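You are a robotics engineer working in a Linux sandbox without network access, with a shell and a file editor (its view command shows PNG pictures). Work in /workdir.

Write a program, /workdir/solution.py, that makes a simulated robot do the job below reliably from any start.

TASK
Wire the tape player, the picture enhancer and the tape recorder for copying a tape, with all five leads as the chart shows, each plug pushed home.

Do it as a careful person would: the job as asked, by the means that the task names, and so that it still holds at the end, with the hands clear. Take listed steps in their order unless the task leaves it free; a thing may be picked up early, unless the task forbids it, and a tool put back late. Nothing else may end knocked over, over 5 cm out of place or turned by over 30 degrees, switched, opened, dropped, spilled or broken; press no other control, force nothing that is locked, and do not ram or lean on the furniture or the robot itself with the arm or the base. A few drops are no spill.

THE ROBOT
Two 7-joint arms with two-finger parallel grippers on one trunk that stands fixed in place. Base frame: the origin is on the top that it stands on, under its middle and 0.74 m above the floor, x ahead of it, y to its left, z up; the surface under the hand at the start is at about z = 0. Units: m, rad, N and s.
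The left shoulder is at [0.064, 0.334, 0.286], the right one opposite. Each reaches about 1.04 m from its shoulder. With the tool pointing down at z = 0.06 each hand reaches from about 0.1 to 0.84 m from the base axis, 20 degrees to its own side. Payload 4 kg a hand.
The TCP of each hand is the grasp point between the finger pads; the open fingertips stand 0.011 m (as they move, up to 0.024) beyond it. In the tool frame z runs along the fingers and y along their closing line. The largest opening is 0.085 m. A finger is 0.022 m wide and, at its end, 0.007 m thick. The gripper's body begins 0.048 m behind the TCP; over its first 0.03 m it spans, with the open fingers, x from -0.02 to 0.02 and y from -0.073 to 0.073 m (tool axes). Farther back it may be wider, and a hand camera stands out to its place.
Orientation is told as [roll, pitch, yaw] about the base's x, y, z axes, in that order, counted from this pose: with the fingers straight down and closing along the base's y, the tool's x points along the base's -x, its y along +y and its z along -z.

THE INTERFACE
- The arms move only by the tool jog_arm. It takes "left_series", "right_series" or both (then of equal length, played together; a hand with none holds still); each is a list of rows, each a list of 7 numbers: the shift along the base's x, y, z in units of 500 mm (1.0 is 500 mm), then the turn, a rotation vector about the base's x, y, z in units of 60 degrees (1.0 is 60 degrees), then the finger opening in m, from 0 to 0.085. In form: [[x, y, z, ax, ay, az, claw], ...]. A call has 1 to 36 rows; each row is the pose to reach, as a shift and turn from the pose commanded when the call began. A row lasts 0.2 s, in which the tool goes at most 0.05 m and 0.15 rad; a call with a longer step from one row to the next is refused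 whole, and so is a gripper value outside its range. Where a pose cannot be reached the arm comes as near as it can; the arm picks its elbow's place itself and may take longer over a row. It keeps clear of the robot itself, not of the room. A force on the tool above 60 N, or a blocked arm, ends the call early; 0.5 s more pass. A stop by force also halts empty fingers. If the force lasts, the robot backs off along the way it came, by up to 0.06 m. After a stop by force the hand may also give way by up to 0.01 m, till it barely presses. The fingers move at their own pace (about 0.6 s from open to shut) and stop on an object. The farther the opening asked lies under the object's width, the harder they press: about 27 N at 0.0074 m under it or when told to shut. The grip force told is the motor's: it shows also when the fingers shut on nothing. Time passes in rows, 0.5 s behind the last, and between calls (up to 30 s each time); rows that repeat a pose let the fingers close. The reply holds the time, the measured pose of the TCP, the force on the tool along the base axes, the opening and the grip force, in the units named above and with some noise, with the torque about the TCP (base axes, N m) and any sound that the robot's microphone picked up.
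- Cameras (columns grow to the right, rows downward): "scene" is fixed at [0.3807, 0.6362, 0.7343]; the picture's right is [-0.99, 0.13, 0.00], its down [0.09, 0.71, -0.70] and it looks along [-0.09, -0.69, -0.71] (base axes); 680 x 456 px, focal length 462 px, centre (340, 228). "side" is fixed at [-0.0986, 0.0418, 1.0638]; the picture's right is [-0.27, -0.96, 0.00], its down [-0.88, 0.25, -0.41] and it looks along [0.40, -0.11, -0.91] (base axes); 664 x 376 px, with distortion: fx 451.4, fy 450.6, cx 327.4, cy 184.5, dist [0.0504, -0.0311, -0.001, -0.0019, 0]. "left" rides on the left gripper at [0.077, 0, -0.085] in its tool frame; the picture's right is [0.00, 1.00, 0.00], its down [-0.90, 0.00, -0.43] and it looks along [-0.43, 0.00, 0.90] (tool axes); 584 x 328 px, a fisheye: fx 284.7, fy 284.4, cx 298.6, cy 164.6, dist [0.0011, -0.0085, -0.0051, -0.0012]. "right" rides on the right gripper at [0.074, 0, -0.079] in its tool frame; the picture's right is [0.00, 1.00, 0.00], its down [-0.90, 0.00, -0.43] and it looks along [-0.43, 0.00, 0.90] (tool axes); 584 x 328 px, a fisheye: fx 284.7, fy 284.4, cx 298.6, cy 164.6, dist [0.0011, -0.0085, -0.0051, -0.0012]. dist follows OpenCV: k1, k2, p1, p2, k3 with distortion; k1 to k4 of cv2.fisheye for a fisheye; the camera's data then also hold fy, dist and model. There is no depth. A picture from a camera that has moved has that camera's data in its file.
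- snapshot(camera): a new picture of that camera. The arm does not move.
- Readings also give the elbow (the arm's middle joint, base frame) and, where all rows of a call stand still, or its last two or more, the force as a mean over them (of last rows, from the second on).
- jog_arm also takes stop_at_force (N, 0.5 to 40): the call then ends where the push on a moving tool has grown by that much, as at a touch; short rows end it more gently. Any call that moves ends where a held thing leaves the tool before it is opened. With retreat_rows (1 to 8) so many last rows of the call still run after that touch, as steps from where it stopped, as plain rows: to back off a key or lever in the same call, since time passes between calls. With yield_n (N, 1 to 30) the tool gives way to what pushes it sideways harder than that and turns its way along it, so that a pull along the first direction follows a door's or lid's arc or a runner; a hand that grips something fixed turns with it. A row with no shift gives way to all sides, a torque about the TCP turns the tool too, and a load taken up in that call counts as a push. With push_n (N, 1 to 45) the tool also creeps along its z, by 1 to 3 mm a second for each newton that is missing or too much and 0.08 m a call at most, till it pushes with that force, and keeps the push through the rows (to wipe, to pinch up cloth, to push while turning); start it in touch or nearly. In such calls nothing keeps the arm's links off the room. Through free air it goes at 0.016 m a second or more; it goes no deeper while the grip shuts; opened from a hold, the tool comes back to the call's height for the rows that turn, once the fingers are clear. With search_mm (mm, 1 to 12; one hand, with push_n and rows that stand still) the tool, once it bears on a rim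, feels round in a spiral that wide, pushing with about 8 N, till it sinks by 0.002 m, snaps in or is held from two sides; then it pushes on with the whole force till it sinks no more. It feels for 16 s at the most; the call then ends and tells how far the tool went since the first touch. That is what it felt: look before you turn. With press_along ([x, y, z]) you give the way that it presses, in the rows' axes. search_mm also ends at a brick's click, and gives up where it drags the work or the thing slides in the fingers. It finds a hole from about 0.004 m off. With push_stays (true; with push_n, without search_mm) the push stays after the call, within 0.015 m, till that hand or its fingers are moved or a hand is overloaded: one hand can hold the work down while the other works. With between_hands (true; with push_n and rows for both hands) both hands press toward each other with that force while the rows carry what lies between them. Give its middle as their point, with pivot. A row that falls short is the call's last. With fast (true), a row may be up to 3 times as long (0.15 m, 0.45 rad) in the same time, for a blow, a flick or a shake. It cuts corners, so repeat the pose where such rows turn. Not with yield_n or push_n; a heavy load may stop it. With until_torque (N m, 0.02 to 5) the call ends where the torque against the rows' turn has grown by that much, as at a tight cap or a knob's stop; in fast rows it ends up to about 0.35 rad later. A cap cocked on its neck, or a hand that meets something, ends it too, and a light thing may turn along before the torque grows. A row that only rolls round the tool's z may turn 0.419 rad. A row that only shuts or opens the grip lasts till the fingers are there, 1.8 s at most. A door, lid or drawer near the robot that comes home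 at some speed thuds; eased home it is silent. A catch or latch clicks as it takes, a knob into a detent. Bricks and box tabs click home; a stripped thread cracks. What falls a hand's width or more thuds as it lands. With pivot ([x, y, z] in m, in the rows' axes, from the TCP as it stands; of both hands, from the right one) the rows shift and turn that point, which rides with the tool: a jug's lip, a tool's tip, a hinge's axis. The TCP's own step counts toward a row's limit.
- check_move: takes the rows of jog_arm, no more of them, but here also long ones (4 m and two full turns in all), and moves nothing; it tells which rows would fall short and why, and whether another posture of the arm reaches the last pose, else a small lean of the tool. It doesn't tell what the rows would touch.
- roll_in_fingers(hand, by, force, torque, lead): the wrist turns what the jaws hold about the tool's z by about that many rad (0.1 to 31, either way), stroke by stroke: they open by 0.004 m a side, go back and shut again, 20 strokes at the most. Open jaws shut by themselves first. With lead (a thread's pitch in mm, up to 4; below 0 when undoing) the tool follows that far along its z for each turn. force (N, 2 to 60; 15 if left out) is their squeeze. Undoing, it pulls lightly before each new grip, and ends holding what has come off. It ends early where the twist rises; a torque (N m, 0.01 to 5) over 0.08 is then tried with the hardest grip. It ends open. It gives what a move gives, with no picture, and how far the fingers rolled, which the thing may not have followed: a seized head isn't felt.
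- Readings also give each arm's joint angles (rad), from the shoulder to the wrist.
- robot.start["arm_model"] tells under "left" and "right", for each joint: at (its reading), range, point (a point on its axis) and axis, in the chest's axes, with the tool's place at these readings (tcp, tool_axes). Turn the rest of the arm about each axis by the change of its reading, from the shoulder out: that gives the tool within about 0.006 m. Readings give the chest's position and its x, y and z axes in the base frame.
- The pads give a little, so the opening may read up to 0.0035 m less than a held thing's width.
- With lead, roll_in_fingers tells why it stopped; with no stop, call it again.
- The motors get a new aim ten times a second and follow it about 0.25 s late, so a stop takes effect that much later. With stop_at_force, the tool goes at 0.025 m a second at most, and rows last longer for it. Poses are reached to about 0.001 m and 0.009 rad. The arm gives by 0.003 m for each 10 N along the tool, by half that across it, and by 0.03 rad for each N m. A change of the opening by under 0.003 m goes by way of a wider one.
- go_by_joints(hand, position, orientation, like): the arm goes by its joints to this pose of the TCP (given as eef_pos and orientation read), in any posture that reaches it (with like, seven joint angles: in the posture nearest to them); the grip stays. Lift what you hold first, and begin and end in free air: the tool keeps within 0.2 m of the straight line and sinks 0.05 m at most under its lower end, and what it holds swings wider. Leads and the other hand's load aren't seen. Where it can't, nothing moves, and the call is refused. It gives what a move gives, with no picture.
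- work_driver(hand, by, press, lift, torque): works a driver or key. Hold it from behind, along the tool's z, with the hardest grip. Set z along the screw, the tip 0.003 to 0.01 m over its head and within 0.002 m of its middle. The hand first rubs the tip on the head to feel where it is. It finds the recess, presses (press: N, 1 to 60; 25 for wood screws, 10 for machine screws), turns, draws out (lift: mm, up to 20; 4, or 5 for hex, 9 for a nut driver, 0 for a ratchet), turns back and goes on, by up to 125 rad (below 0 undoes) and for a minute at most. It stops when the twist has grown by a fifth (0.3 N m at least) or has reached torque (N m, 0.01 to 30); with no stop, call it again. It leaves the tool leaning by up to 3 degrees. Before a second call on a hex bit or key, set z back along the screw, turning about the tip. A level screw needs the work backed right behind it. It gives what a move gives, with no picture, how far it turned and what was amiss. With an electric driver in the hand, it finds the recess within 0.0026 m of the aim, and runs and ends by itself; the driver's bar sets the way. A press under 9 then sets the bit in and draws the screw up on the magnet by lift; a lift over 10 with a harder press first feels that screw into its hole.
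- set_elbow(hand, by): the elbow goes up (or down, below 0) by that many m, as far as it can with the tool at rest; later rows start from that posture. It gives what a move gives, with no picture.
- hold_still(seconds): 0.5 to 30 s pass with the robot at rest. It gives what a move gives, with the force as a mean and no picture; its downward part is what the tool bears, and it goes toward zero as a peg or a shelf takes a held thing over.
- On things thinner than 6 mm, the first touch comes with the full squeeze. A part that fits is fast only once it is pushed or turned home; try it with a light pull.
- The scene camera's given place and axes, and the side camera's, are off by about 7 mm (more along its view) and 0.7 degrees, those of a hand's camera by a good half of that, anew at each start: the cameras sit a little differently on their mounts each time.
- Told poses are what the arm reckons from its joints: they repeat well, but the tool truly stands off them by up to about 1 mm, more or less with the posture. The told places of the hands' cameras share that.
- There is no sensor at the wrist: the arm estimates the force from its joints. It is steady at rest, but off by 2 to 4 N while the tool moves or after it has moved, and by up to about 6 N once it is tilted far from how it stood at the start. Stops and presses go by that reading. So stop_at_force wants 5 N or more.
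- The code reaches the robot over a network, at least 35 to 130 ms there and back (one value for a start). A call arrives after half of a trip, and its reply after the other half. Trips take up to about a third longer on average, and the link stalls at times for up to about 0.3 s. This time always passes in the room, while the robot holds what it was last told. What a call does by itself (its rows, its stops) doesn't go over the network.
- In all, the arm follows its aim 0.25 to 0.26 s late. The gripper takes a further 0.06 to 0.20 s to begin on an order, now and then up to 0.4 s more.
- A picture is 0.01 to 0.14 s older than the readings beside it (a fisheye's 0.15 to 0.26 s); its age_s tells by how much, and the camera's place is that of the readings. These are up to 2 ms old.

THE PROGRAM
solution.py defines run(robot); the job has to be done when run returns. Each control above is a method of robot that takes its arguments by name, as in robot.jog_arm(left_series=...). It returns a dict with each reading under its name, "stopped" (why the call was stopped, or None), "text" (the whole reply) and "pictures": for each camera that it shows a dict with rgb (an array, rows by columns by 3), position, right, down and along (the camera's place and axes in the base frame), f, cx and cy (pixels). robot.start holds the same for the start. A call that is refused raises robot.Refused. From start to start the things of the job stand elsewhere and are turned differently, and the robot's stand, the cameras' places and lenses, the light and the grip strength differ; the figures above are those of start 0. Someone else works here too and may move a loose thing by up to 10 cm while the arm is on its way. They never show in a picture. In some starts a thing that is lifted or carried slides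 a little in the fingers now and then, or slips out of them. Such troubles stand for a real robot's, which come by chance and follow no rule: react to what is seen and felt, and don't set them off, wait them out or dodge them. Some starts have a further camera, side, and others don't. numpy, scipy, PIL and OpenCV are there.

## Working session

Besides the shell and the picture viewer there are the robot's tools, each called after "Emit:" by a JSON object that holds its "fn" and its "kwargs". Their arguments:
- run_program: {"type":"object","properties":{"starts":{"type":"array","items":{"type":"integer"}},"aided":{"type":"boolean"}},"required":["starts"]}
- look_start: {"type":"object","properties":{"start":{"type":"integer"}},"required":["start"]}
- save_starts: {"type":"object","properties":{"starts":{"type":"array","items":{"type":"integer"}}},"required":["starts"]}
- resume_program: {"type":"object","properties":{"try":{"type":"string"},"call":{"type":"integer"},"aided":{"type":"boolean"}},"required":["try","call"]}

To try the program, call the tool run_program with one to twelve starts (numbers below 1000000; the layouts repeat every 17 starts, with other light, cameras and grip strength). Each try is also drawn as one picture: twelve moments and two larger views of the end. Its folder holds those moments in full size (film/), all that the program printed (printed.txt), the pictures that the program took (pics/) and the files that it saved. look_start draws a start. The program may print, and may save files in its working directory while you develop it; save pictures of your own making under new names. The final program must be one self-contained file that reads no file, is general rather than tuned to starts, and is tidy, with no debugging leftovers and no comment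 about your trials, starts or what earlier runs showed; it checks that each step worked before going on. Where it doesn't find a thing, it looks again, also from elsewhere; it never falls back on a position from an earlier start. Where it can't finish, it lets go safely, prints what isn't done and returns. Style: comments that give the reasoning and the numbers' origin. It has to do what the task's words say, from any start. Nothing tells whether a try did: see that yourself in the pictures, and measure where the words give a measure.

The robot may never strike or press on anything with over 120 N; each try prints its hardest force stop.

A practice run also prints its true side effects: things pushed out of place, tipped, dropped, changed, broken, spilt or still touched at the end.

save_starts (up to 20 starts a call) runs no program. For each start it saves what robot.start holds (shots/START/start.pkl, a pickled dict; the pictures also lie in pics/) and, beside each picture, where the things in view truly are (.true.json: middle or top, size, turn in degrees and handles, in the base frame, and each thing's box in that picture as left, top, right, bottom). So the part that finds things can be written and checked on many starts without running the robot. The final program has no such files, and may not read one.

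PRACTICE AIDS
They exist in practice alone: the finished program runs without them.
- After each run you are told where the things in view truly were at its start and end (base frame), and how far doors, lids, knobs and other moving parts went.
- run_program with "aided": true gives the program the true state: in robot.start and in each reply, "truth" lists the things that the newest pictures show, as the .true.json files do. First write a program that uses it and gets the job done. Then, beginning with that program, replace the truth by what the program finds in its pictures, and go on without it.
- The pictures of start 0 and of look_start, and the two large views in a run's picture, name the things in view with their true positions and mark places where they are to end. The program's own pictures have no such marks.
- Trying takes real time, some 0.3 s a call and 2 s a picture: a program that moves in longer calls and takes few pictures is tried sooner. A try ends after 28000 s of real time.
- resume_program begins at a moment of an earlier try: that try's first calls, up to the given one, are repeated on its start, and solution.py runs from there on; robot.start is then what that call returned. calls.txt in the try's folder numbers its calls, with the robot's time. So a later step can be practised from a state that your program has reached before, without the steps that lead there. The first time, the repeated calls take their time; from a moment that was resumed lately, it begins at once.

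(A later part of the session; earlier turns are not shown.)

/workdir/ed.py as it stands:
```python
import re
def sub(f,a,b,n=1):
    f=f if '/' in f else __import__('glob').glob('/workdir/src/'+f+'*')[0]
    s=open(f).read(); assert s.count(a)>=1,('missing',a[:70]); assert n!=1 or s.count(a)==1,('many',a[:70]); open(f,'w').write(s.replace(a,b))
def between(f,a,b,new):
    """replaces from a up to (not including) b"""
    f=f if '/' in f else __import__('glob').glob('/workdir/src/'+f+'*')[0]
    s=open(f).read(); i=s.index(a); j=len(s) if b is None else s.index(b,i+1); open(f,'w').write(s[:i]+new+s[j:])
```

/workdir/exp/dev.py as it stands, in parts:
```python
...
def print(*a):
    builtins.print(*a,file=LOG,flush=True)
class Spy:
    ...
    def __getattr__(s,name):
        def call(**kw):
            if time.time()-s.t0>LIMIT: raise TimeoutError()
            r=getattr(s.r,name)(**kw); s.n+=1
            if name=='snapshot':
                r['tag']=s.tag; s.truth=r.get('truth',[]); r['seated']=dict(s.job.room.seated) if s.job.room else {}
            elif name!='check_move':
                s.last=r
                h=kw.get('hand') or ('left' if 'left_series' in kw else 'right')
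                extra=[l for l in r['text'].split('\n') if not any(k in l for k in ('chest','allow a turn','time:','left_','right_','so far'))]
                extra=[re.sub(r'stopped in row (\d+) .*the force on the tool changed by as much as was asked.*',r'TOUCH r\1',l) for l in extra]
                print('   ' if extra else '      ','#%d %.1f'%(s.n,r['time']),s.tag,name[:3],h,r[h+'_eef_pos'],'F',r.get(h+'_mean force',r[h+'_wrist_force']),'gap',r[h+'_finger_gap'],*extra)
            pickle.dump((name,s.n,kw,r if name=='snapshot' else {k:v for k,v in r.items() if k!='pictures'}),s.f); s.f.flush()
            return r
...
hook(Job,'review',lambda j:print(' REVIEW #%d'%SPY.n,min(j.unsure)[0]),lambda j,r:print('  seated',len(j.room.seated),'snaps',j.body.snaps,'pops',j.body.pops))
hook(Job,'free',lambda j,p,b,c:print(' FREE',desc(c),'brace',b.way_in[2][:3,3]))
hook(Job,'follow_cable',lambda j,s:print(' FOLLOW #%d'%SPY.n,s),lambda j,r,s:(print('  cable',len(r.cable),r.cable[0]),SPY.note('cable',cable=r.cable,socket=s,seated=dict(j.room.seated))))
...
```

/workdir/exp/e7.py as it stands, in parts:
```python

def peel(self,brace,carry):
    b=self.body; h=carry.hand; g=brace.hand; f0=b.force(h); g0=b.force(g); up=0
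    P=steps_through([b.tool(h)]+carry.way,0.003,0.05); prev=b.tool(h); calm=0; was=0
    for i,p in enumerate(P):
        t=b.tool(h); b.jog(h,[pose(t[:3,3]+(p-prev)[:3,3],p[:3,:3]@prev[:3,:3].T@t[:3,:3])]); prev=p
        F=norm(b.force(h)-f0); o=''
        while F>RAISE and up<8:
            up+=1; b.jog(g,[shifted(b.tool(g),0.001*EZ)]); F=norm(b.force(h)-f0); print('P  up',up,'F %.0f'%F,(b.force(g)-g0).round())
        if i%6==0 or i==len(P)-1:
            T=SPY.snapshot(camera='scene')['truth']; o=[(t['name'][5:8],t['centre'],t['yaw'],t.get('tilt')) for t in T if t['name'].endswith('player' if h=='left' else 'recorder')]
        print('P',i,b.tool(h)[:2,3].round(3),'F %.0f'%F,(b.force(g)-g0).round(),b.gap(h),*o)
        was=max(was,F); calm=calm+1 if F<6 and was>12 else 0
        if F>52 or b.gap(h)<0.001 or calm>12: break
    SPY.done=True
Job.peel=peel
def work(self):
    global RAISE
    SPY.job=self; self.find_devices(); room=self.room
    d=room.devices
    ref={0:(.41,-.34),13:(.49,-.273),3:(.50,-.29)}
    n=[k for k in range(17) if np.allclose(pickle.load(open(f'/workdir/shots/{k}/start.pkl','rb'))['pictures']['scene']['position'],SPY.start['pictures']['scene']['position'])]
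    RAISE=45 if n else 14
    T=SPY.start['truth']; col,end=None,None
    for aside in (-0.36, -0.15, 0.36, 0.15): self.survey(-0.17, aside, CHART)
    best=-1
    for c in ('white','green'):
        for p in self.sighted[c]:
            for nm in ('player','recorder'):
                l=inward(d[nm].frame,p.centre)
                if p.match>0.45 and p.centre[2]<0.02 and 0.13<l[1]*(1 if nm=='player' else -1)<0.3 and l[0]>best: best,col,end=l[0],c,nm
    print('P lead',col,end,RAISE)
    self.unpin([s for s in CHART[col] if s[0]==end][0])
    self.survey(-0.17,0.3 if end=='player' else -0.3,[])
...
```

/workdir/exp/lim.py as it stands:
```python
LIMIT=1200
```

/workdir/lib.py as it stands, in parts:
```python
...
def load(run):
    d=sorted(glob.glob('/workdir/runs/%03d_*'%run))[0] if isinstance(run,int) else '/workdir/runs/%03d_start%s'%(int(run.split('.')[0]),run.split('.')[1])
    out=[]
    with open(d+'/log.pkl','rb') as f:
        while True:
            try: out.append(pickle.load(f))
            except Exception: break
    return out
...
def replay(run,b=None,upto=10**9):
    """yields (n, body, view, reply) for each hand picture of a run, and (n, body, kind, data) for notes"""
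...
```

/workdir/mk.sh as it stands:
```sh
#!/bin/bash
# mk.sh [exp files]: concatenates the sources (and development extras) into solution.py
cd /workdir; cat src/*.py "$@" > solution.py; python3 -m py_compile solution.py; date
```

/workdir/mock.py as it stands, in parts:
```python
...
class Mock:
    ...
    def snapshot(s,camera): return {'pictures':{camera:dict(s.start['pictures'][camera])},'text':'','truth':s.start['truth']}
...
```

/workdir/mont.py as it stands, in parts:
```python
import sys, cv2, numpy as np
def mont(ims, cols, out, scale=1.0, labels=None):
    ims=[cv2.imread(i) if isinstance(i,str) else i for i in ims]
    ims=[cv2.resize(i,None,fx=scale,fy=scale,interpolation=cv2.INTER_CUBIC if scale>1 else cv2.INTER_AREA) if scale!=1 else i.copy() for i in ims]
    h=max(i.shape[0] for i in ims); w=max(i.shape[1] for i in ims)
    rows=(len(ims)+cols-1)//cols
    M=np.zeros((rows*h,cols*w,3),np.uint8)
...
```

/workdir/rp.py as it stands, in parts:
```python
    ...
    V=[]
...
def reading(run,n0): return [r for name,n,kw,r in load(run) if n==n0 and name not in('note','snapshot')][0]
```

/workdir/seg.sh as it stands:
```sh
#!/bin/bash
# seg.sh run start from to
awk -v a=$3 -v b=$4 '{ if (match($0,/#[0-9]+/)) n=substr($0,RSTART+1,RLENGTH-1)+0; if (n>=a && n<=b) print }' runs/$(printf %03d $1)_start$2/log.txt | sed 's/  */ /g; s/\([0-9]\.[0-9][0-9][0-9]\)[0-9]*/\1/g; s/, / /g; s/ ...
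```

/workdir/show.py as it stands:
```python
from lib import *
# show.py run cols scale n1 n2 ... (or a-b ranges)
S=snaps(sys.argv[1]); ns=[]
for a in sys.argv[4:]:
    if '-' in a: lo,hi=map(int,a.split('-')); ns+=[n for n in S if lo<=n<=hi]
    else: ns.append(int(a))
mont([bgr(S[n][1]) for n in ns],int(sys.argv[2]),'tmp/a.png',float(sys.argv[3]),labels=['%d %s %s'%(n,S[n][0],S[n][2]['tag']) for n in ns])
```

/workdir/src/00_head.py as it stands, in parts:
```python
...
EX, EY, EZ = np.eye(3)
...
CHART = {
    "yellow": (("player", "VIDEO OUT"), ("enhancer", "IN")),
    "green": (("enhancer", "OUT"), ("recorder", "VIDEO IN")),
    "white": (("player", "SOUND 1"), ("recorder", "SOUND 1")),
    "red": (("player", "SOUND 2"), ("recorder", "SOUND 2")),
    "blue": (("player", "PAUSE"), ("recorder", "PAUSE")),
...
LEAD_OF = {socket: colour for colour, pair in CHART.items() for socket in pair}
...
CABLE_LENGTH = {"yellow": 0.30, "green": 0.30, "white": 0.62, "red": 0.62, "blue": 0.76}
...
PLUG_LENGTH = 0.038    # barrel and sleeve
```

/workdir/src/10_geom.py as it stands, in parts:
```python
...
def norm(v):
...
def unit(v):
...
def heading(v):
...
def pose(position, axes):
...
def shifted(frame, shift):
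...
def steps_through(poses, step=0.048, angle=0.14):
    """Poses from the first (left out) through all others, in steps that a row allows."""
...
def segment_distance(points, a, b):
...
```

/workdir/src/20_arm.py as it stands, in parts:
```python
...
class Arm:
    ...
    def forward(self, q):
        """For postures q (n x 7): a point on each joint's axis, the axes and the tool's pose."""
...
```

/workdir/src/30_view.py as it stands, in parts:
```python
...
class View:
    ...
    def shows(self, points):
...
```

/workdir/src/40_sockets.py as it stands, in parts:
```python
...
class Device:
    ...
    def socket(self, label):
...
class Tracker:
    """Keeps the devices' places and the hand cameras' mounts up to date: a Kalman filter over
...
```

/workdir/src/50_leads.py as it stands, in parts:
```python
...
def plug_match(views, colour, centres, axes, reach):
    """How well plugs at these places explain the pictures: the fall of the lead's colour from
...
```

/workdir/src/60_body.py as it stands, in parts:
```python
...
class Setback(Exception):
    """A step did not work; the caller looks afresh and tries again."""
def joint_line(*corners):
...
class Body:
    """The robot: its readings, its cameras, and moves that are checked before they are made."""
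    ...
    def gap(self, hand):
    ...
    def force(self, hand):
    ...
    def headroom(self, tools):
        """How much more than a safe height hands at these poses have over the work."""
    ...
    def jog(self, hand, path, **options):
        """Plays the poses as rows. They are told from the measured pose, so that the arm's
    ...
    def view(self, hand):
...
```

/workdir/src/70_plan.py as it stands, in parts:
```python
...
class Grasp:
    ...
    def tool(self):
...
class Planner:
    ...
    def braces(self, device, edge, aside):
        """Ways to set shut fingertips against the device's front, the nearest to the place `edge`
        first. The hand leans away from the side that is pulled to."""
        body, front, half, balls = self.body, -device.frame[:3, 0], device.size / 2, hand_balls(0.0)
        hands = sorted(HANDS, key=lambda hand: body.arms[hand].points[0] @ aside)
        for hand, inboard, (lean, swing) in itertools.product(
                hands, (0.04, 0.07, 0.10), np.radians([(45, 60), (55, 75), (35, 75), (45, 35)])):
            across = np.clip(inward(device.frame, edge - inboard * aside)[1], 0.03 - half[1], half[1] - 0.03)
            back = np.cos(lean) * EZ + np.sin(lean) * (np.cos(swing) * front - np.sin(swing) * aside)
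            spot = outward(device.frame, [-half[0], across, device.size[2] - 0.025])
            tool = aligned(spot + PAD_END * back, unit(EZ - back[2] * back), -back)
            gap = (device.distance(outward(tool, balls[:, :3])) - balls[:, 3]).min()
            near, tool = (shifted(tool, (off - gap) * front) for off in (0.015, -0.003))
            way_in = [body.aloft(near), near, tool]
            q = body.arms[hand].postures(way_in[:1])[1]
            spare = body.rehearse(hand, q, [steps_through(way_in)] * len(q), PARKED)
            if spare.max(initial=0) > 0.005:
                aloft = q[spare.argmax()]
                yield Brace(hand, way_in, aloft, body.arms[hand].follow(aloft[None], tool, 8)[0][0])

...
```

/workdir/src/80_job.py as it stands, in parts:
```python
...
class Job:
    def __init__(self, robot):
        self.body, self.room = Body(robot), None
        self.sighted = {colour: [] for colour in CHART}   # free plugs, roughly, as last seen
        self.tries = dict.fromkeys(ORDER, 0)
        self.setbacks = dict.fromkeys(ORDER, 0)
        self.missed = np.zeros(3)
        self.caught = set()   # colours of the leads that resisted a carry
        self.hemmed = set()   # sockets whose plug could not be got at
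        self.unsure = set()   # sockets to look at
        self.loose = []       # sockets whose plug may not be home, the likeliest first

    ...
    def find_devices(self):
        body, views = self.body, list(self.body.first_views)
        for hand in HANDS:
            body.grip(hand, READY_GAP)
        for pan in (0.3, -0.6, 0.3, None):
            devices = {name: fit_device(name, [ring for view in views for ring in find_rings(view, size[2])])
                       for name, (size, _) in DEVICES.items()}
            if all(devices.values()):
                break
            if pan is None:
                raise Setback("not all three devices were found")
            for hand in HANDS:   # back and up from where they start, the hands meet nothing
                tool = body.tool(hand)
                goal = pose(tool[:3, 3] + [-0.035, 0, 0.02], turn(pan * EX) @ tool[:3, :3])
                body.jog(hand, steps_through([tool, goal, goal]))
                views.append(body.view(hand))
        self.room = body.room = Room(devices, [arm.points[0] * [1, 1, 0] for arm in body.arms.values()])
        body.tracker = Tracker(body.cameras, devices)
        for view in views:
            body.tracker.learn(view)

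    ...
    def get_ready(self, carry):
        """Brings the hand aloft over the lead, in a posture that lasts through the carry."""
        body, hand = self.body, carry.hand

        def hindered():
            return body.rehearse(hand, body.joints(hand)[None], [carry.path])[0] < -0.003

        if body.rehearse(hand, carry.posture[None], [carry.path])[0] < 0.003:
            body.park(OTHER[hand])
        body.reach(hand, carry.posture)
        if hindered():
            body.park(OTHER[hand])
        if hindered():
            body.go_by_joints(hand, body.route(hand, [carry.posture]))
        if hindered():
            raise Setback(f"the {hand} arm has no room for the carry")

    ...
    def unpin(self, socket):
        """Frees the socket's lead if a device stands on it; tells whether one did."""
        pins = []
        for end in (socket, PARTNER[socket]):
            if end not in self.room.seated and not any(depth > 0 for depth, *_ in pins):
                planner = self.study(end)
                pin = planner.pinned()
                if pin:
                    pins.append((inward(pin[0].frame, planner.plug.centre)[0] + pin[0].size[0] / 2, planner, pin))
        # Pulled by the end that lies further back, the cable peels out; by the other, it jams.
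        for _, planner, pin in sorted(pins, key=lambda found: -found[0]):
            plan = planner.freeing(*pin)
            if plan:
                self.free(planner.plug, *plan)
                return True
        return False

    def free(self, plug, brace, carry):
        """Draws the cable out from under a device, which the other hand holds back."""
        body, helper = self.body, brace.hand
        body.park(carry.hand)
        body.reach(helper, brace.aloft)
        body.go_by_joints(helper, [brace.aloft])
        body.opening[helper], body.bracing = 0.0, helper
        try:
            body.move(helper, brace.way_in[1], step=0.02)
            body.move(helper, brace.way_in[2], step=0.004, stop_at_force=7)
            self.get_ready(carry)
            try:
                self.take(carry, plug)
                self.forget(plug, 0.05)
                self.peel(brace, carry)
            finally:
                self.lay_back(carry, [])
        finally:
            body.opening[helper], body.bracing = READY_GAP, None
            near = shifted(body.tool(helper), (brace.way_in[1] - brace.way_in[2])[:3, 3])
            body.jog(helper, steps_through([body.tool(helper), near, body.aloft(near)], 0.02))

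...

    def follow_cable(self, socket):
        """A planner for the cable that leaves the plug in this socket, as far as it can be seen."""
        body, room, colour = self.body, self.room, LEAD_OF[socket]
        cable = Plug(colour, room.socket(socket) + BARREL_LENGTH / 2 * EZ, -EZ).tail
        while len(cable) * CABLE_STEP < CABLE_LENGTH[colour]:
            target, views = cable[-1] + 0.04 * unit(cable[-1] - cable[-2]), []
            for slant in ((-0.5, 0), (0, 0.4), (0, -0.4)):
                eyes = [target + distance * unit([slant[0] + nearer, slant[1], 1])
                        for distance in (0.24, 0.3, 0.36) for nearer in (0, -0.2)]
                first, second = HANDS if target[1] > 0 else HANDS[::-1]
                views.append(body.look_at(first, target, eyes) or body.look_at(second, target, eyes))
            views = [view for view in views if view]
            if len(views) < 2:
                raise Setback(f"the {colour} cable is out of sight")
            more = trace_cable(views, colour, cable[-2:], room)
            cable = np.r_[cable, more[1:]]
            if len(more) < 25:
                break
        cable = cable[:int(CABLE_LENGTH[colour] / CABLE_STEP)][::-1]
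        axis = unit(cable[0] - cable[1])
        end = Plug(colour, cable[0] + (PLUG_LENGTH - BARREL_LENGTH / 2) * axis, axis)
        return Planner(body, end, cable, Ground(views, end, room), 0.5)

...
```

```bash
cd /workdir && for s in 0 13 16 17 30 33; do echo S$s; grep -E "^P lead|FREE|Setback|Stopped|Error" runs/014_start$s/log.txt | cut -c1-150; grep -E "^P [0-9 ]" runs/014_start$s/log.txt | python3 -c "
import sys,re
o=[]
for l in sys.stdin:
    f=re.search(r'F (\d+) \[(.*?)\]',l); g=[int(float(x)) for x in f[2].split()]
    o.append(('u' if ' up' in l else '')+'%s(%d,%d)'%(f[1],g[0],g[2]))
    m=re.search(r\"\('\w+', (.*)\)\",l)
    if m: o.append('<'+m[1].replace(' ','')+'>')
    last=l
if o: print(*o); print(last[:70])
"; done
```

```text
S0
P lead green recorder 45
 FREE right roll 0 lean 0 skew 0 rev 0 st 0.007 side -137 to [ 0.186 -0.601  0.012] cost 0.34 brace [ 0.3076 -0.4144  0.0637]
1(0,0) <[0.41,-0.34,0.038],-87.0,1> 3(0,0) 5(-1,0) 5(-1,0) 4(-1,0) 3(-1,-1) 5(-1,0) <[0.41,-0.34,0.038],-87.0,1> 6(-1,0) 6(-2,1) 9(-1,0) 9(-1,0) 10(-1,0) 11(-1,-1) <[0.41,-0.34,0.038],-87.0,1> 13(-2,-1) 14(-2,0) 15(-1,-1) 16(-2,-1) 17(-1,-1) 20(-1,-1) <[0.411,-0.34,0.038],-87.0,1> 22(-1,-2) 24(-1,-2) 26(-1,-2) 27(0,-2) 27(0,-1) 28(-1,-1) <[0.41,-0.343,0.038],-86.0,1> 22(-2,1) 23(-2,0) 21(-2,-1) 2(-1,-2)
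P 28 [ 0.303 -0.549] F 2 [-1. -4. -2.] 0.0

S13
P lead white recorder 45
 FREE right roll 0 lean 0 skew 0 rev 0 st 0.007 side -140 to [ 0.243 -0.521  0.015] cost 0.01 brace [ 0.3931 -0.3267  0.0668]
1(0,0) <[0.5,-0.255,0.038],-90.0,0> 3(0,0) 4(0,0) 3(0,0) 4(0,0) 4(0,0) 5(0,0) <[0.5,-0.255,0.038],-90.0,0> 6(0,0) 9(0,0) 11(0,0) 12(0,0) 14(0,0) 14(1,1) <[0.5,-0.256,0.038],-90.0,0> 13(1,1) 15(1,1) 15(0,1) 16(0,0) 16(0,0) 16(1,1) <[0.499,-0.255,0.038],-90.0,0> 17(0,1) 17(1,0) 0(1,1) 2(1,0) 1(1,0) 0(1,1) <[0.5,-0.256,0.038],-90.0,0> 1(1,1) 1(2,0) 1(2,0) 2(2,0) 2(2,0) 2(2,0) <[0.5,-0.256,0.038],-90.0,0> 1(2,0) 1(2,0) 1(2,0)
P 33 [ 0.341 -0.473] F 1 [2. 0. 0.] 0.0128

S16
P lead white player 45
 FREE left roll 0 lean -25 skew 0 rev 1 st 0.007 side 141 to [0.202 0.518 0.012] cost -0.21 brace [0.4029 0.2928 0.0668]
2(0,0) <[0.512,0.224,0.038],-89.0,1> 3(0,-1) 2(0,-1) 3(0,-1) 4(0,-1) 5(1,-1) 6(1,-1) <[0.512,0.224,0.038],-89.0,1> 7(2,-1) 7(1,0) 8(1,0) 9(1,0) 10(1,-1) 11(1,-1) <[0.512,0.224,0.038],-89.0,1> 12(1,-1) 12(1,-1) 14(2,-1) 15(2,-1) 17(2,-1) 18(2,-1) <[0.512,0.224,0.038],-89.0,1> 17(1,-1) 19(2,0) 1(5,-1)
P 21 [0.393 0.477] F 1 [ 5.  2. -1.] 0.0

S17
P lead white player 14
S30
P lead white recorder 14
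 FREE right roll 0 lean 0 skew 0 rev 0 st 0.007 side -140 to [ 0.244 -0.519  0.014] cost 0.29 brace [ 0.3937 -0.3248  0.0668]
1(0,-1) <[0.5,-0.255,0.038],-90.0,0> 2(1,-2) 4(0,-2) 4(0,-2) 4(0,-2) 3(0,-2) 7(0,-2) <[0.5,-0.255,0.038],-90.0,0> 8(0,-1) 10(0,-1) 11(0,-1) 12(0,-1) 13(0,-1) u15(1,-1) u15(0,-1) u15(0,-2) u15(-1,-2) u15(0,-2) u15(0,-2) u15(0,-2) u15(0,-2) 15(0,-2) <[0.5,-0.255,0.038],-90.0,0> 16(0,-2) 16(0,-2) 17(0,-1) 18(0,-1) 15(0,-1) 1(1,-1) <[0.501,-0.257,0.038],-89.0,0> 3(1,-1) 2(1,-1) 2(1,-1) 1(1,-1) 1(1,-1) 2(1,-1) <[0.501,-0.257,0.038],-89.0,0> 2(0,-1) 2(1,-1) 2(1,-1) 2(1,0) 2(0,0) 1(0,-1) <[0.501,-0.257,0.038],-89.0,0>
P 30 [ 0.351 -0.466] F 1 [-0.  1. -1.] 0.0127 ('rec', [0.501, -0.257, 
S33
P lead white player 14
 FREE left roll 0 lean -25 skew 0 rev 1 st 0.007 side 141 to [0.2   0.517 0.012] cost -0.19 brace [0.4036 0.2884 0.0668]
2(0,0) <[0.512,0.223,0.038],-89.0,1> 2(0,0) 1(0,0) 3(0,1) 3(0,1) 4(0,1) 5(0,1) <[0.512,0.223,0.038],-89.0,1> 6(0,1) 7(0,1) 7(0,1) 8(0,1) 9(0,1) 10(0,1) <[0.512,0.223,0.038],-89.0,1> 11(0,1) 4(0,1) 5(0,1) 6(0,1) 8(0,1) 9(0,1) <[0.512,0.224,0.038],-89.0,1> 9(-1,1) 12(-1,1) 13(0,1) u15(0,0) u15(0,1) u15(1,0) u15(1,1) u15(2,0) u16(1,1) u16(1,0) u16(1,0) 16(1,0) 16(0,0) 18(1,0) <[0.512,0.224,0.038],-89.0,1> 2(0,0)
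P 25 [0.383 0.478] F 2 [0. 1. 0.] 0.0
```

```bash
cd /workdir && python3 - <<'E'
from ed import *
sub('70','for off in (0.015, -0.003))','for off in (0.012, -0.008))')
between('exp/e7.py','def peel','Job.peel','''def peel(self,brace,carry):
    b=self.body; h=carry.hand; g=brace.hand; f0=b.force(h); g0=b.force(g); up=0
    inn=unit((brace.way_in[2]-brace.way_in[1])[:3,3])
    P=steps_through([b.tool(h)]+carry.way,0.005,0.05); prev=b.tool(h); calm=0; was=0
    def dev():
        T=SPY.snapshot(camera='scene')['truth']; return [(t['name'][5:8],t['centre'],t['yaw'],t.get('tilt')) for t in T if t['name'].endswith('player' if h=='left' else 'recorder')]
    for i,p in enumerate(P):
        t=b.tool(h); b.jog(h,[pose(t[:3,3]+(p-prev)[:3,3],p[:3,:3]@prev[:3,:3].T@t[:3,:3])]); prev=p
        F=norm(b.force(h)-f0); o=''
        if i%8==0 or i==len(P)-1: o=dev()
        print('P',i,b.tool(h)[:2,3].round(3),'F %.0f'%F,(b.force(g)-g0).round(),b.gap(h),*o)
        while F>12 and up<20:
            up+=1; b.jog(g,[shifted(b.tool(g),0.001*EZ+(0.0015 if RAISE>20 else 0.0007)*inn)]); F=norm(b.force(h)-f0); print('P  up',up,'F %.0f'%F,(b.force(g)-g0).round(),*(dev() if up%4==0 else ''))
        was=max(was,F); calm=calm+1 if F<5 and was>11 else 0
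        if F>17 or b.gap(h)<0.001 or calm>12: break
    print('P 99 F 0 [0 0 0]',*dev())
''')
sub('exp/e7.py',"p.match>0.45","p.match>0.5")
sub('exp/e7.py',"    print('P lead'","    if d['recorder'].place[0]<0.43: col,end='green','recorder'\n    print('P lead'")
E
cat > pp.sh <<'E'
r=$1; shift; for s in "$@"; do echo S$s; grep -E "^P lead|FREE|Setback|Stopped|Error" runs/${r}_start$s/log.txt | cut -c1-150; grep -E "^P [0-9 ]" runs/${r}_start$s/log.txt | python3 -c "
import sys,re
o=[]
for l in sys.stdin:
    f=re.search(r'F (\d+) \[(.*?)\]',l); g=[int(float(x)) for x in f[2].split()]
    o.append(('u' if ' up' in l else '')+'%s(%d,%d)'%(f[1],g[0],g[2]))
    m=re.search(r\"\('\w+', (.*)\)\",l)
    if m: o.append('<'+m[1].replace(' ','')+'>')
if o: print(*o)
"; done
E
chmod +x pp.sh; ./mk.sh exp/dev.py exp/lim.py exp/e7.py
```

```text
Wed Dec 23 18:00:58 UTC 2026
```

Emit:
{"fn": "run_program", "kwargs": {"starts": [0,16,34,33], "aided": true}}

```text
start 0: the program ran to its end; ended at 112 s after 86 calls; force stops 0; side effects: none; picture: runs/015_start0/film.png
truly, at the start (base frame, m): yellow lead middle [0.275, 0.15, 0.002]; yellow plug middle [0.28, 0.322, 0.007], turned 2.0 degrees; yellow plug middle [0.271, -0.022, 0.007], turned 3.0 degrees; green lead middle [0.323, -0.346, 0.002]; green plug middle [0.272, -0.182, 0.007], turned -168.0 degrees; green plug middle [0.374, -0.51, 0.007], turned 22.0 degrees; white lead middle [0.183, -0.064, 0.002]; white plug middle [0.169, 0.261, 0.006], turned -179.0 degrees; white plug middle [0.196, -0.389, 0.006], turned -7.0 degrees; red lead middle [0.197, -0.066, 0.003]; red plug middle [0.224, 0.264, 0.007], turned 58.0 degrees; red plug middle [0.165, -0.395, 0.007], turned -7.0 degrees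; blue lead middle [0.15, -0.168, 0.003]; blue plug middle [0.09, 0.23, 0.006], turned 8.0 degrees; blue plug middle [0.204, -0.567, 0.006], turned -173.0 degrees; wiring chart middle [0.578, -0.094, 0.186], turned -88.0 degrees
truly, at the end (base frame, m): yellow lead middle [0.275, 0.15, 0.002]; yellow plug middle [0.28, 0.322, 0.007], turned 2.0 degrees; yellow plug middle [0.271, -0.022, 0.007], turned 3.0 degrees; green lead middle [0.325, -0.353, 0.002]; green plug middle [0.273, -0.189, 0.007], turned 21.0 degrees; green plug middle [0.321, -0.511, 0.007], turned 144.0 degrees; white lead middle [0.183, -0.064, 0.002]; white plug middle [0.169, 0.261, 0.006], turned -179.0 degrees; white plug middle [0.196, -0.389, 0.006], turned -7.0 degrees; red lead middle [0.197, -0.066, 0.003]; red plug middle [0.224, 0.264, 0.007], turned 58.0 degrees; red plug middle [0.165, -0.395, 0.007], turned -7.0 degrees; blue lead middle [0.15, -0.168, 0.003]; blue plug middle [0.09, 0.23, 0.006], turned 8.0 degrees; blue plug middle [0.204, -0.567, 0.006], turned -173.0 degrees
seated 0 tries [0, 0, 0, 0, 0, 0, 0, 0, 0, 0] wall 223

start 16: the program ran to its end; ended at 108 s after 97 calls; force stops 0; side effects: none; picture: runs/015_start16/film.png
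truly, at the start (base frame, m): yellow lead middle [0.362, 0.202, 0.002]; yellow plug middle [0.372, 0.374, 0.007], turned 0.0 degrees; yellow plug middle [0.353, 0.031, 0.007], turned 2.0 degrees; green lead middle [0.36, -0.263, 0.002]; green plug middle [0.376, -0.092, 0.007], turned 0.0 degrees; green plug middle [0.344, -0.434, 0.007], turned -2.0 degrees; white lead middle [0.421, 0.119, 0.002]; white plug middle [0.448, 0.45, 0.007], turned 174.0 degrees; white plug middle [0.394, -0.211, 0.006], turned -3.0 degrees; red lead middle [0.249, 0.045, 0.002]; red plug middle [0.296, 0.372, 0.006], turned -11.0 degrees; red plug middle [0.192, -0.278, 0.007], turned 173.0 degrees; blue lead middle [0.238, -0.08, 0.003]; blue plug middle [0.219, 0.312, 0.007], turned 160.0 degrees; blue plug middle [0.299, -0.472, 0.006], turned 6.0 degrees; tape recorder middle [0.517, -0.256, 0.038], turned -89.0 degrees
truly, at the end (base frame, m): yellow lead middle [0.36, 0.202, 0.002]; yellow plug middle [0.347, 0.373, 0.007], turned 16.0 degrees; yellow plug middle [0.353, 0.031, 0.007], turned 167.0 degrees; green lead middle [0.36, -0.263, 0.002]; green plug middle [0.376, -0.092, 0.007], turned 0.0 degrees; green plug middle [0.344, -0.434, 0.007], turned -2.0 degrees; white lead middle [0.406, 0.133, 0.002]; white plug middle [0.351, 0.457, 0.007], turned 16.0 degrees; white plug middle [0.394, -0.195, 0.007], turned -6.0 degrees; red lead middle [0.249, 0.045, 0.002]; red plug middle [0.296, 0.372, 0.006], turned -11.0 degrees; red plug middle [0.192, -0.278, 0.007], turned 173.0 degrees; blue lead middle [0.238, -0.08, 0.003]; blue plug middle [0.219, 0.312, 0.007], turned 160.0 degrees; blue plug middle [0.299, -0.472, 0.006], turned 6.0 degrees
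seated 0 tries [0, 0, 0, 0, 0, 0, 0, 0, 0, 0] wall 273

start 34: the program ran to its end; ended at 117 s after 89 calls; force stops 0; side effects: none; picture: runs/015_start34/film.png
truly, at the start (base frame, m): yellow lead middle [0.275, 0.15, 0.002]; yellow plug middle [0.28, 0.322, 0.007], turned 2.0 degrees; yellow plug middle [0.271, -0.022, 0.007], turned 3.0 degrees; green lead middle [0.323, -0.346, 0.002]; green plug middle [0.272, -0.182, 0.007], turned -168.0 degrees; green plug middle [0.374, -0.51, 0.007], turned 22.0 degrees; white lead middle [0.183, -0.064, 0.002]; white plug middle [0.169, 0.261, 0.006], turned -179.0 degrees; white plug middle [0.196, -0.389, 0.006], turned -7.0 degrees; red lead middle [0.197, -0.066, 0.003]; red plug middle [0.224, 0.264, 0.007], turned 58.0 degrees; red plug middle [0.165, -0.395, 0.007], turned -7.0 degrees; blue lead middle [0.15, -0.168, 0.003]; blue plug middle [0.09, 0.23, 0.006], turned 8.0 degrees; blue plug middle [0.204, -0.567, 0.006], turned -173.0 degrees; wiring chart middle [0.578, -0.094, 0.186], turned -88.0 degrees
truly, at the end (base frame, m): yellow lead middle [0.275, 0.15, 0.002]; yellow plug middle [0.28, 0.322, 0.007], turned 2.0 degrees; yellow plug middle [0.271, -0.022, 0.007], turned 3.0 degrees; green lead middle [0.32, -0.346, 0.002]; green plug middle [0.271, -0.182, 0.007], turned 20.0 degrees; green plug middle [0.324, -0.508, 0.007], turned 150.0 degrees; white lead middle [0.183, -0.064, 0.002]; white plug middle [0.169, 0.261, 0.006], turned -179.0 degrees; white plug middle [0.196, -0.389, 0.006], turned -7.0 degrees; red lead middle [0.197, -0.066, 0.003]; red plug middle [0.224, 0.264, 0.007], turned 58.0 degrees; red plug middle [0.165, -0.395, 0.007], turned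 -7.0 degrees; blue lead middle [0.15, -0.168, 0.003]; blue plug middle [0.09, 0.23, 0.006], turned 8.0 degrees; blue plug middle [0.204, -0.567, 0.006], turned -173.0 degrees; tape recorder middle [0.411, -0.34, 0.038], turned -87.0 degrees
seated 0 tries [0, 0, 0, 0, 0, 0, 0, 0, 0, 0] wall 226

start 33: the program ran to its end; ended at 92 s after 82 calls; force stops 0; side effects: none; picture: runs/015_start33/film.png
truly, at the start (base frame, m): yellow lead middle [0.362, 0.202, 0.002]; yellow plug middle [0.372, 0.374, 0.007], turned 0.0 degrees; yellow plug middle [0.353, 0.031, 0.007], turned 2.0 degrees; green lead middle [0.36, -0.263, 0.002]; green plug middle [0.376, -0.092, 0.007], turned 0.0 degrees; green plug middle [0.344, -0.434, 0.007], turned -2.0 degrees; white lead middle [0.421, 0.119, 0.002]; white plug middle [0.448, 0.449, 0.007], turned 174.0 degrees; white plug middle [0.394, -0.211, 0.006], turned -3.0 degrees; red lead middle [0.249, 0.045, 0.002]; red plug middle [0.296, 0.372, 0.006], turned -11.0 degrees; red plug middle [0.192, -0.278, 0.007], turned 173.0 degrees; blue lead middle [0.238, -0.08, 0.003]; blue plug middle [0.219, 0.312, 0.007], turned 160.0 degrees; blue plug middle [0.299, -0.472, 0.006], turned 6.0 degrees; tape player middle [0.512, 0.223, 0.038], turned -89.0 degrees
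truly, at the end (base frame, m): yellow lead middle [0.362, 0.202, 0.002]; yellow plug middle [0.372, 0.374, 0.007], turned 0.0 degrees; yellow plug middle [0.353, 0.031, 0.007], turned 2.0 degrees; green lead middle [0.36, -0.263, 0.002]; green plug middle [0.376, -0.092, 0.007], turned 2.0 degrees; green plug middle [0.344, -0.434, 0.007], turned 1.0 degrees; white lead middle [0.421, 0.123, 0.003]; white plug middle [0.402, 0.447, 0.007], turned -148.0 degrees; white plug middle [0.37, -0.205, 0.007], turned 172.0 degrees; red lead middle [0.249, 0.045, 0.002]; red plug middle [0.296, 0.372, 0.006], turned -11.0 degrees; red plug middle [0.192, -0.278, 0.007], turned 173.0 degrees; blue lead middle [0.238, -0.08, 0.003]; blue plug middle [0.219, 0.312, 0.007], turned 160.0 degrees; blue plug middle [0.299, -0.472, 0.006], turned 6.0 degrees
seated 0 tries [0, 0, 0, 0, 0, 0, 0, 0, 0, 0] wall 220
```

```bash
cd /workdir && ./pp.sh 015 0 16 34 33
```

```text
S0
P lead green recorder 45
 FREE right roll 0 lean 0 skew 0 rev 0 st 0.007 side -137 to [ 0.184 -0.598  0.012] cost 0.20 brace [ 0.3122 -0.41    0.0637]
4(0,1) <[0.41,-0.34,0.038],-87.0,1> 5(0,0) 4(1,0) 6(1,0) 7(0,0) 7(1,0) 8(0,1) 9(0,1) 10(0,1) <[0.41,-0.34,0.038],-87.0,1> 13(0,1) u12(-1,0) u13(-1,1) u13(-2,1) u13(-3,0) <[0.41,-0.34,0.038],-87.0,1> u12(-4,1) u12(-4,1) u12(0,1) u12(0,1) <[0.41,-0.34,0.038],-87.0,1> u12(-3,0) 16(-4,-1) u16(-5,-1) u15(-6,-2) u15(-8,-3) <[0.411,-0.34,0.039],-87.0,1> u15(-9,-3) u15(-10,-4) u15(-11,-5) u12(-10,-3) <[0.412,-0.341,0.039],-86.0,1> u12(-11,-2) 15(-11,-4) u15(-12,-4) u15(-12,-4) u15(-14,-5) <[0.412,-0.341,0.039],-86.0,1> 16(-12,-4) 18(-12,-4) 0(0,0) <[0.414,-0.342,0.039],-85.0,1>
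S16
P lead white player 45
 FREE left roll 0 lean -25 skew 0 rev 1 st 0.007 side 141 to [0.203 0.519 0.012] cost -0.21 brace [0.4081 0.2942 0.0668]
1(0,0) <[0.512,0.224,0.038],-89.0,1> 2(0,0) 2(0,0) 1(0,0) 3(0,0) 5(0,0) 6(1,0) 7(1,0) 10(2,0) <[0.512,0.224,0.038],-89.0,1> 11(1,0) 14(1,0) u15(0,0) u15(-3,-2) u14(-4,-2) u15(-6,-2) <[0.512,0.224,0.039],-89.0,1> u15(-7,-3) u12(-7,-4) 12(-7,-4) u13(-9,-4) u13(-9,-5) <[0.513,0.225,0.039],-89.0,1> u12(-11,-5) u12(-11,-6) u12(-12,-7) u11(-11,-7) <[0.514,0.226,0.039],-90.0,1> 14(-11,-6) u14(-13,-6) u14(-14,-7) u14(-17,-8) u12(-13,-7) <[0.516,0.227,0.039],-91.0,1> u12(-14,-6) u13(-16,-6) u12(-16,-6) u10(-16,-6) <[0.519,0.229,0.04],-92.0,1> 13(-16,-5) 15(-16,-5) 14(-15,-5) 16(-14,-5) <[0.52,0.23,0.039],-93.0,1> 4(-14,-4) 6(-14,-5) 6(-14,-5) 8(-13,-4) 10(-12,-5) 12(-13,-3) 12(-12,-4) 11(-12,-3) <[0.522,0.23,0.039],-94.0,1> 9(-11,-4) 2(-1,-2) 0(0,0) <[0.522,0.23,0.039],-94.0,1>
S34
P lead green recorder 14
 FREE right roll 0 lean 0 skew 0 rev 0 st 0.007 side -137 to [ 0.188 -0.599  0.012] cost 0.43 brace [ 0.3142 -0.4125  0.0637]
Stopped: the robot refused: it found no way there; nothing moved.
2(0,0) <[0.41,-0.34,0.038],-87.0,1> 2(0,0) 3(0,0) 4(0,0) 5(0,0) 5(0,0) 8(0,0) 8(0,-1) 10(0,0) <[0.41,-0.34,0.038],-87.0,1> 14(0,0) u15(0,-1) u14(-1,-2) u14(-1,-2) u14(-1,-3) <[0.411,-0.34,0.039],-87.0,1> u14(-3,-3) u14(-3,-5) u13(0,-2) u13(1,-2) <[0.411,-0.34,0.039],-87.0,1> u13(3,-2) u13(2,-2) u13(3,-2) u13(2,-3) <[0.41,-0.34,0.039],-87.0,1> u13(3,-3) u13(3,-3) u13(3,-3) u13(4,-3) <[0.41,-0.34,0.039],-87.0,1> u13(3,-3) u13(4,-3) u13(4,-2) u12(2,-3) <[0.411,-0.34,0.039],-87.0,1> 14(1,-2) 17(1,-1) 0(0,0) <[0.411,-0.34,0.038],-87.0,1>
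S33
P lead white player 14
 FREE left roll 0 lean -25 skew 0 rev 1 st 0.007 side 141 to [0.202 0.518 0.012] cost -0.20 brace [0.4082 0.2913 0.0668]
1(0,0) <[0.512,0.224,0.038],-89.0,1> 1(0,0) 2(0,1) 3(0,1) 4(0,1) 6(0,1) 8(0,1) 7(0,0) 9(0,0) <[0.512,0.224,0.038],-89.0,1> 10(1,0) 12(0,0) u13(-1,-1) u13(-2,-2) u13(-2,-1) u13(-3,-2) <[0.512,0.224,0.039],-89.0,1> u12(-4,-2) u12(-4,-2) u12(-5,-3) u12(-7,-3) <[0.512,0.224,0.039],-89.0,1> 13(-6,-3) u13(-6,-3) u13(-7,-3) u13(-8,-4) u13(-8,-5) <[0.512,0.224,0.039],-89.0,1> u13(-9,-5) u13(-9,-4) u13(-10,-4) u14(-9,-5) <[0.512,0.224,0.039],-89.0,1> u14(-11,-6) u14(-12,-6) u14(-13,-6) u13(-11,-7) <[0.514,0.225,0.039],-90.0,1> 16(-10,-6) 18(-10,-6) 0(0,0) <[0.514,0.225,0.039],-90.0,1>
```

```bash
cd /workdir && python3 - <<'E'
from ed import *
sub('70','for off in (0.012, -0.008))','for off in (0.012, -0.012))')
sub('70','[-half[0], across, device.size[2] - 0.025]','[-half[0], across, device.size[2] - 0.033]')
between('80','    def peel(self','    def follow_cable','''    def peel(self, brace, carry, leeway):
        """Keeps the cable taut, and as long as it is stuck, pushes the device's front back and up,
        which takes its weight off. The plug would slip from the fingers at 18 N."""
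        body, hand, helper = self.body, carry.hand, brace.hand
        rest, touch = body.force(hand), body.tool(helper)
        path, pushes = steps_through([body.tool(hand), *carry.way], 0.005, 0.05), 0
        push = 0.003 * unit((brace.way_in[2] - brace.way_in[1])[:3, 3]) + 0.0011 * EZ
        for before, after in zip(path, path[1:]):
            while norm(body.force(hand) - rest) > 12:
                if pushes == 24 or norm((body.tool(helper) - touch)[:2, 3]) > leeway:
                    raise Setback("the cable is still stuck")
                body.jog(helper, [shifted(body.tool(helper), push)])
                pushes += 1
            if body.gap(hand) < 0.0008:
                raise Setback("the lead slipped from the fingers")
            body.jog(hand, [body.tool(hand) @ np.linalg.inv(before) @ after])

''')
sub('80','self.free(planner.plug, *plan)','''moved = norm((pin[0].place - self.first_places[pin[0].name])[:2])
                self.free(planner.plug, *plan, 0.04 - moved)   # a device is to stay within 0.05 m''')
sub('80','def free(self, plug, brace, carry):','def free(self, plug, brace, carry, leeway):')
sub('80','self.peel(brace, carry)','self.peel(brace, carry, leeway)')
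sub('80','''        body.tracker = Tracker(body.cameras, devices)
''','''        self.first_places = {name: device.place for name, device in devices.items()}
        body.tracker = Tracker(body.cameras, devices)
''')
sub('80','self.body, self.room = Body(robot), None','self.body, self.room, self.first_places = Body(robot), None, None')
sub('exp/dev.py',"lambda j,p,b,c:print(' FREE'","lambda j,p,b,c,l:print(' FREE'")
sub('exp/dev.py',"            r=getattr(s.r,name)(**kw); s.n+=1\n","""            try: r=getattr(s.r,name)(**kw)
            except s.Refused: print(' REFUSED',name,{k:np.round(v,3) if isinstance(v,list) else v for k,v in kw.items()} if name!='jog_arm' else '',s.last['left_joint angles'],s.last['right_joint angles']); raise
            s.n+=1
""")
E
tail -9 runs/015_start34/log.txt | cut -c1-150; grep -B6 refused runs/013_start19/log.txt | cut -c1-150
cat > t5.py <<'E'
from rp import *
L=load('13.27'); b=body(L[0][3])
for n,b,v,r in replay('13.27',upto=175):
    if v=='plug': seated=r['seated']
b.room.seated=seated
for name,n,kw,r in L:
    if 173<=n<=177 and name in('go_by_joints','jog_arm'): print(n,name,np.round(kw.get('like',[]),2),r['right_joint angles'],r['time'])
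q=joint_line(np.array(reading('13.27',176)['right_joint angles']),np.array(reading('13.27',177)['right_joint angles']))[::4]
T=b.arms['right'].forward(q)[2]
for t,h in zip(T,b.headroom(T)): print(t[:3,3],t[:3,2],round(h,3))
E
python3 t5.py; python3 show.py 13.27 3 0.7 158-180
```

```text
Not done: the yellow lead is not in the enhancer's IN.
Not done: the green lead is not in the recorder's VIDEO IN.
Not done: the green lead is not in the enhancer's OUT.
Not done: the red lead is not in the player's SOUND 2.
Not done: the white lead is not in the recorder's SOUND 1.
Not done: the white lead is not in the player's SOUND 1.
Not done: the red lead is not in the recorder's SOUND 2.
Not done: the blue lead is not in the player's PAUSE.
Not done: the blue lead is not in the recorder's PAUSE.
       #249 608.0 close_views jog right [0.1654, -0.181, 0.1145] F [-1.84, 1.13, 0.33] gap 0.0242
       #251 611.1 close_views jog right [0.1716, -0.1994, 0.1104] F [-3.3, 0.6, 0.0] gap 0.0242
       #252 614.1 close_views jog right [0.1962, -0.1807, 0.1142] F [-2.3, -0.5, 0.0] gap 0.0242
       #253 614.8 close_views jog right [0.1958, -0.1807, 0.1142] F [-3.3, -0.18, 0.8] gap 0.0242
 PLUG #254 [ 0.1738 -0.2178  0.0065] head -97 tilt 0 match 0.79 err [ 0.8  1.2 -0.5] yaw -7.0 tilt 90
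 SEAT right roll 0 lean 58 skew 0 rev 0 st 0.019 side -90 to [ 0.373 -0.27   0.094] cost 1.58
Setback: the robot refused: it found no way there; nothing moved.
173 jog_arm [] [0.618, 0.159, 0.424, 2.3, 2.74, -0.559, 0.112] 405.6
174 jog_arm [] [0.62, 0.161, 0.424, 2.3, 2.74, -0.557, 0.11] 406.4
176 go_by_joints [ 1.58 -0.25  0.74  2.07  1.55  0.36 -1.53] [1.484, -0.227, 0.679, 2.068, 1.529, 0.323, -1.522] 414.4
177 go_by_joints [ 1.7   0.66  0.66  2.24  0.84  0.84 -2.52] [1.705, 0.66, 0.667, 2.232, 0.841, 0.831, -2.524] 417.9
[ 0.4988 -0.0443  0.4907] [ 0.8099  0.4692 -0.352 ] 0.28
[ 0.491  -0.0325  0.4214] [ 0.803   0.3603 -0.4748] 0.213
[ 0.4778 -0.0349  0.3553] [ 0.7887  0.2245 -0.5724] 0.147
[ 0.4602 -0.0507  0.2958] [ 0.768   0.0669 -0.6369] 0.086
[ 0.439 -0.078  0.246] [ 0.7419 -0.1052 -0.6622] 0.036
[ 0.4151 -0.1143  0.2079] [ 0.7105 -0.2826 -0.6444] 0.002
[ 0.3891 -0.1562  0.1829] [ 0.6734 -0.455  -0.5827] -0.006
```

View /workdir/tmp/a.png

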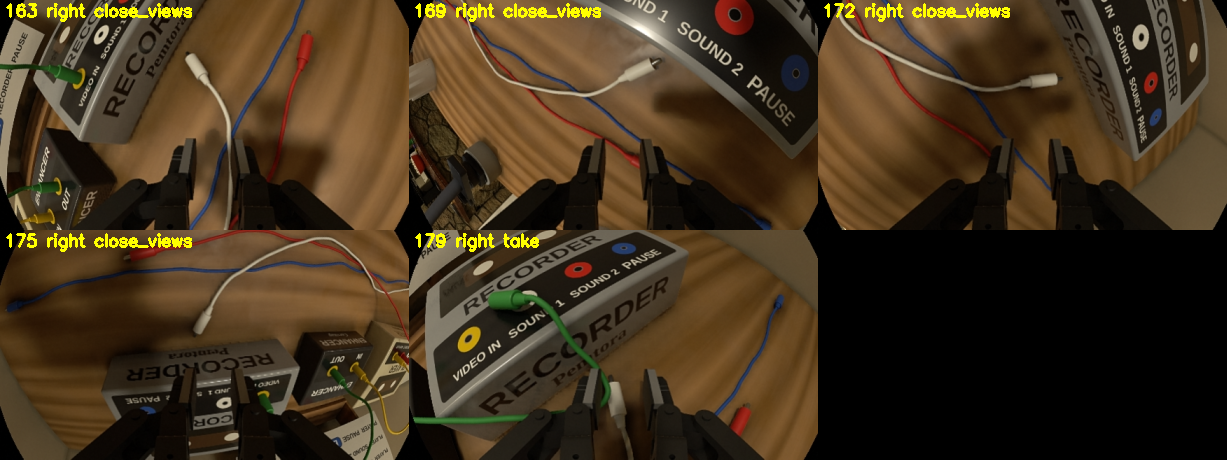

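```bash
cd /workdir && python3 - <<'E'
from ed import *
between('60','        for pair in CHART.values():\n            feet','        return distance\n','''        for colour, pair in CHART.items():
            tails = [self.socket(s) + PLUG_LENGTH * EZ for s in pair if s in self.seated]
            if len(tails) == 2:
                height = 0.13 if CABLE_LENGTH[colour] < 0.4 else 0.09
                distance = np.minimum(distance, segment_distance(points, *tails) - height)
            elif tails:
                distance = np.minimum(distance, norm(points - tails[0] * [1, 1, 0]) - 0.2)
''')
E
cat > t6.py <<'E'
from lib import *
def stand(view,foot,colour):
    ds=np.arange(-0.004,0.009,0.0004); sl=np.linspace(-0.0015,0.0015,5); side=unit(np.cross(EZ,view.eye-foot))
    C=(foot+(0.013+ds)[:,None,None]*EZ+sl[:,None]*side).reshape(-1,3)
    m=plug_match([view],colour,C,np.tile(-EZ,(len(C),1)),0.0015).reshape(len(ds),-1).max(1)
    w=np.maximum(m-0.9*m.max(),0)+1e-12
    return (w@ds/w.sum()),m.max()
R=[]
for s in map(int,sys.argv[1:]):
    for n,b,v,r in replay('13.%d'%s,upto=450):
        if not isinstance(v,View): continue
        for so in b.room.seated:
            f=b.room.socket(so); c=LEAD_OF[so]; sight=v.eye-f; ang=np.degrees(np.arccos(unit(sight)[2]))
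            if norm(sight)>0.4 or ang<25 or not v.shows(f+np.outer([0,.02,.04],EZ)).all(): continue
            T=[t for t in v.truth if t['name']==c+' plug' and norm((t['centre']-f)[:2])<0.008]
            if not T: continue
            d,m=stand(v,f,c); R.append((s,n,list(CHART).index(c),so[0]=='enhancer',norm(sight),ang,d*1000,m,(T[0]['centre'][2]-f[2]-(0.012 if c=='blue' else 0.014))*1000,np.degrees(heading(sight))))
np.save('tmp/h%s.npy'%sys.argv[1],np.array(R,float))
E
export OMP_NUM_THREADS=1 OPENBLAS_NUM_THREADS=1; (python3 t6.py 19 21 22 23 24 25 & python3 t6.py 26 27 29 31 32; wait); python3 - <<'E'
import numpy as np
R=np.r_[np.load('/workdir/tmp/h19.npy'),np.load('/workdir/tmp/h26.npy')]
for lo,hi in((25,35),(35,45),(45,55),(55,80)):
    for c,nm in enumerate('ygwrb'):
        A=R[(R[:,2]==c)&(R[:,5]>lo)&(R[:,5]<=hi)&(R[:,7]>0.25)]; e=A[:,6]-A[:,8]
        if len(A): print(lo,nm,len(A),np.percentile(e,[5,25,50,75,95]).round(1),'m %.2f'%np.median(A[:,7]))
E
```

```text
25 y 6 [1.3 4.5 6.8 7.3 8.3] m 0.29
25 g 22 [0.9 2.4 3.8 4.8 6.1] m 0.46
25 r 7 [3.7 4.1 6.2 6.9 8.1] m 0.40
35 y 11 [-2.   2.9  4.8  5.3  7.5] m 0.29
35 g 10 [0.7 1.7 2.2 2.7 3.9] m 0.50
35 w 3 [-0.5  0.7  2.1  2.5  2.8] m 0.27
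35 r 9 [0.5 2.1 6.  7.7 8.3] m 0.34
45 y 20 [-3.3 -2.   0.5  3.5  5.8] m 0.30
45 g 21 [-0.1  0.9  1.5  1.9  2.7] m 0.58
45 w 1 [5.6 5.6 5.6 5.6 5.6] m 0.33
45 r 7 [-2.  -1.  -0.2  0.4  5. ] m 0.54
45 b 2 [-3.6 -2.9 -2.1 -1.2 -0.5] m 0.35
55 y 64 [-4.2 -3.2 -2.1  0.8  3.5] m 0.35
55 g 57 [-0.4  0.7  1.2  1.9  2.7] m 0.53
55 r 15 [-2.7 -2.1 -1.3 -0.4  0.6] m 0.54
```

```bash
cd /workdir && ./seg.sh 13 22 228 244 'get_ready|review' | cut -c1-130 | grep -v close_views; python3 show.py 13.22 3 0.7 219-252
```

```text
 PLUG #232 [ 0.353 -0.132 0.018] head 113 tilt -44 match 0.53 err [-0.1 2. 0.8] yaw -164.0 tilt 43
 SEAT right roll 0 lean 50 skew 12 rev 0 st 0.019 side -60 to [ 0.453 -0.22 0.095] cost 1.24
 #233 get_ready right [0.332 -0.114 0.209] F [0.2 1.2 0.9] gap 0.023
 #234 get_ready right [0.349 -0.114 0.170] F [1.0 -0.2 1.0] gap 0.023
 #235 take right [0.349 -0.114 0.061] F [0.3 2.2 -0.1] gap 0.027
 #237 take right [0.354 -0.130 0.042] F [-1.1 3.4 1.3] gap 0.027
 #238 take right [0.354 -0.130 0.042] F [-1.01 2.62 0.91] gap 0.013
 #239 carry_out right [0.355 -0.131 0.115] F [0.4 0.8 -0.8] gap 0.013
 #240 carry_out right [0.377 -0.216 0.126] F [3.0 4.3 1.3] gap 0.013 TOUCH r23
 #241 lay_back right [0.347 -0.115 0.059] F [-1.0 2.6 2.6] gap 0.013
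 #242 lay_back right [0.355 -0.130 0.042] F [1.2 2.2 2.6] gap 0.013
 #243 lay_back right [0.355 -0.130 0.042] F [1.22 1.39 2.27] gap 0.027
 #244 lay_back right [0.356 -0.131 0.173] F [0.8 1.1 -1.2] gap 0.027
Setback: the lead is caught.
== #244 t552 white ('recorder' 'SOUND 1') 3
 guess #244 white [ 0.353 -0.132 0.018] head 113 match 0.80
```

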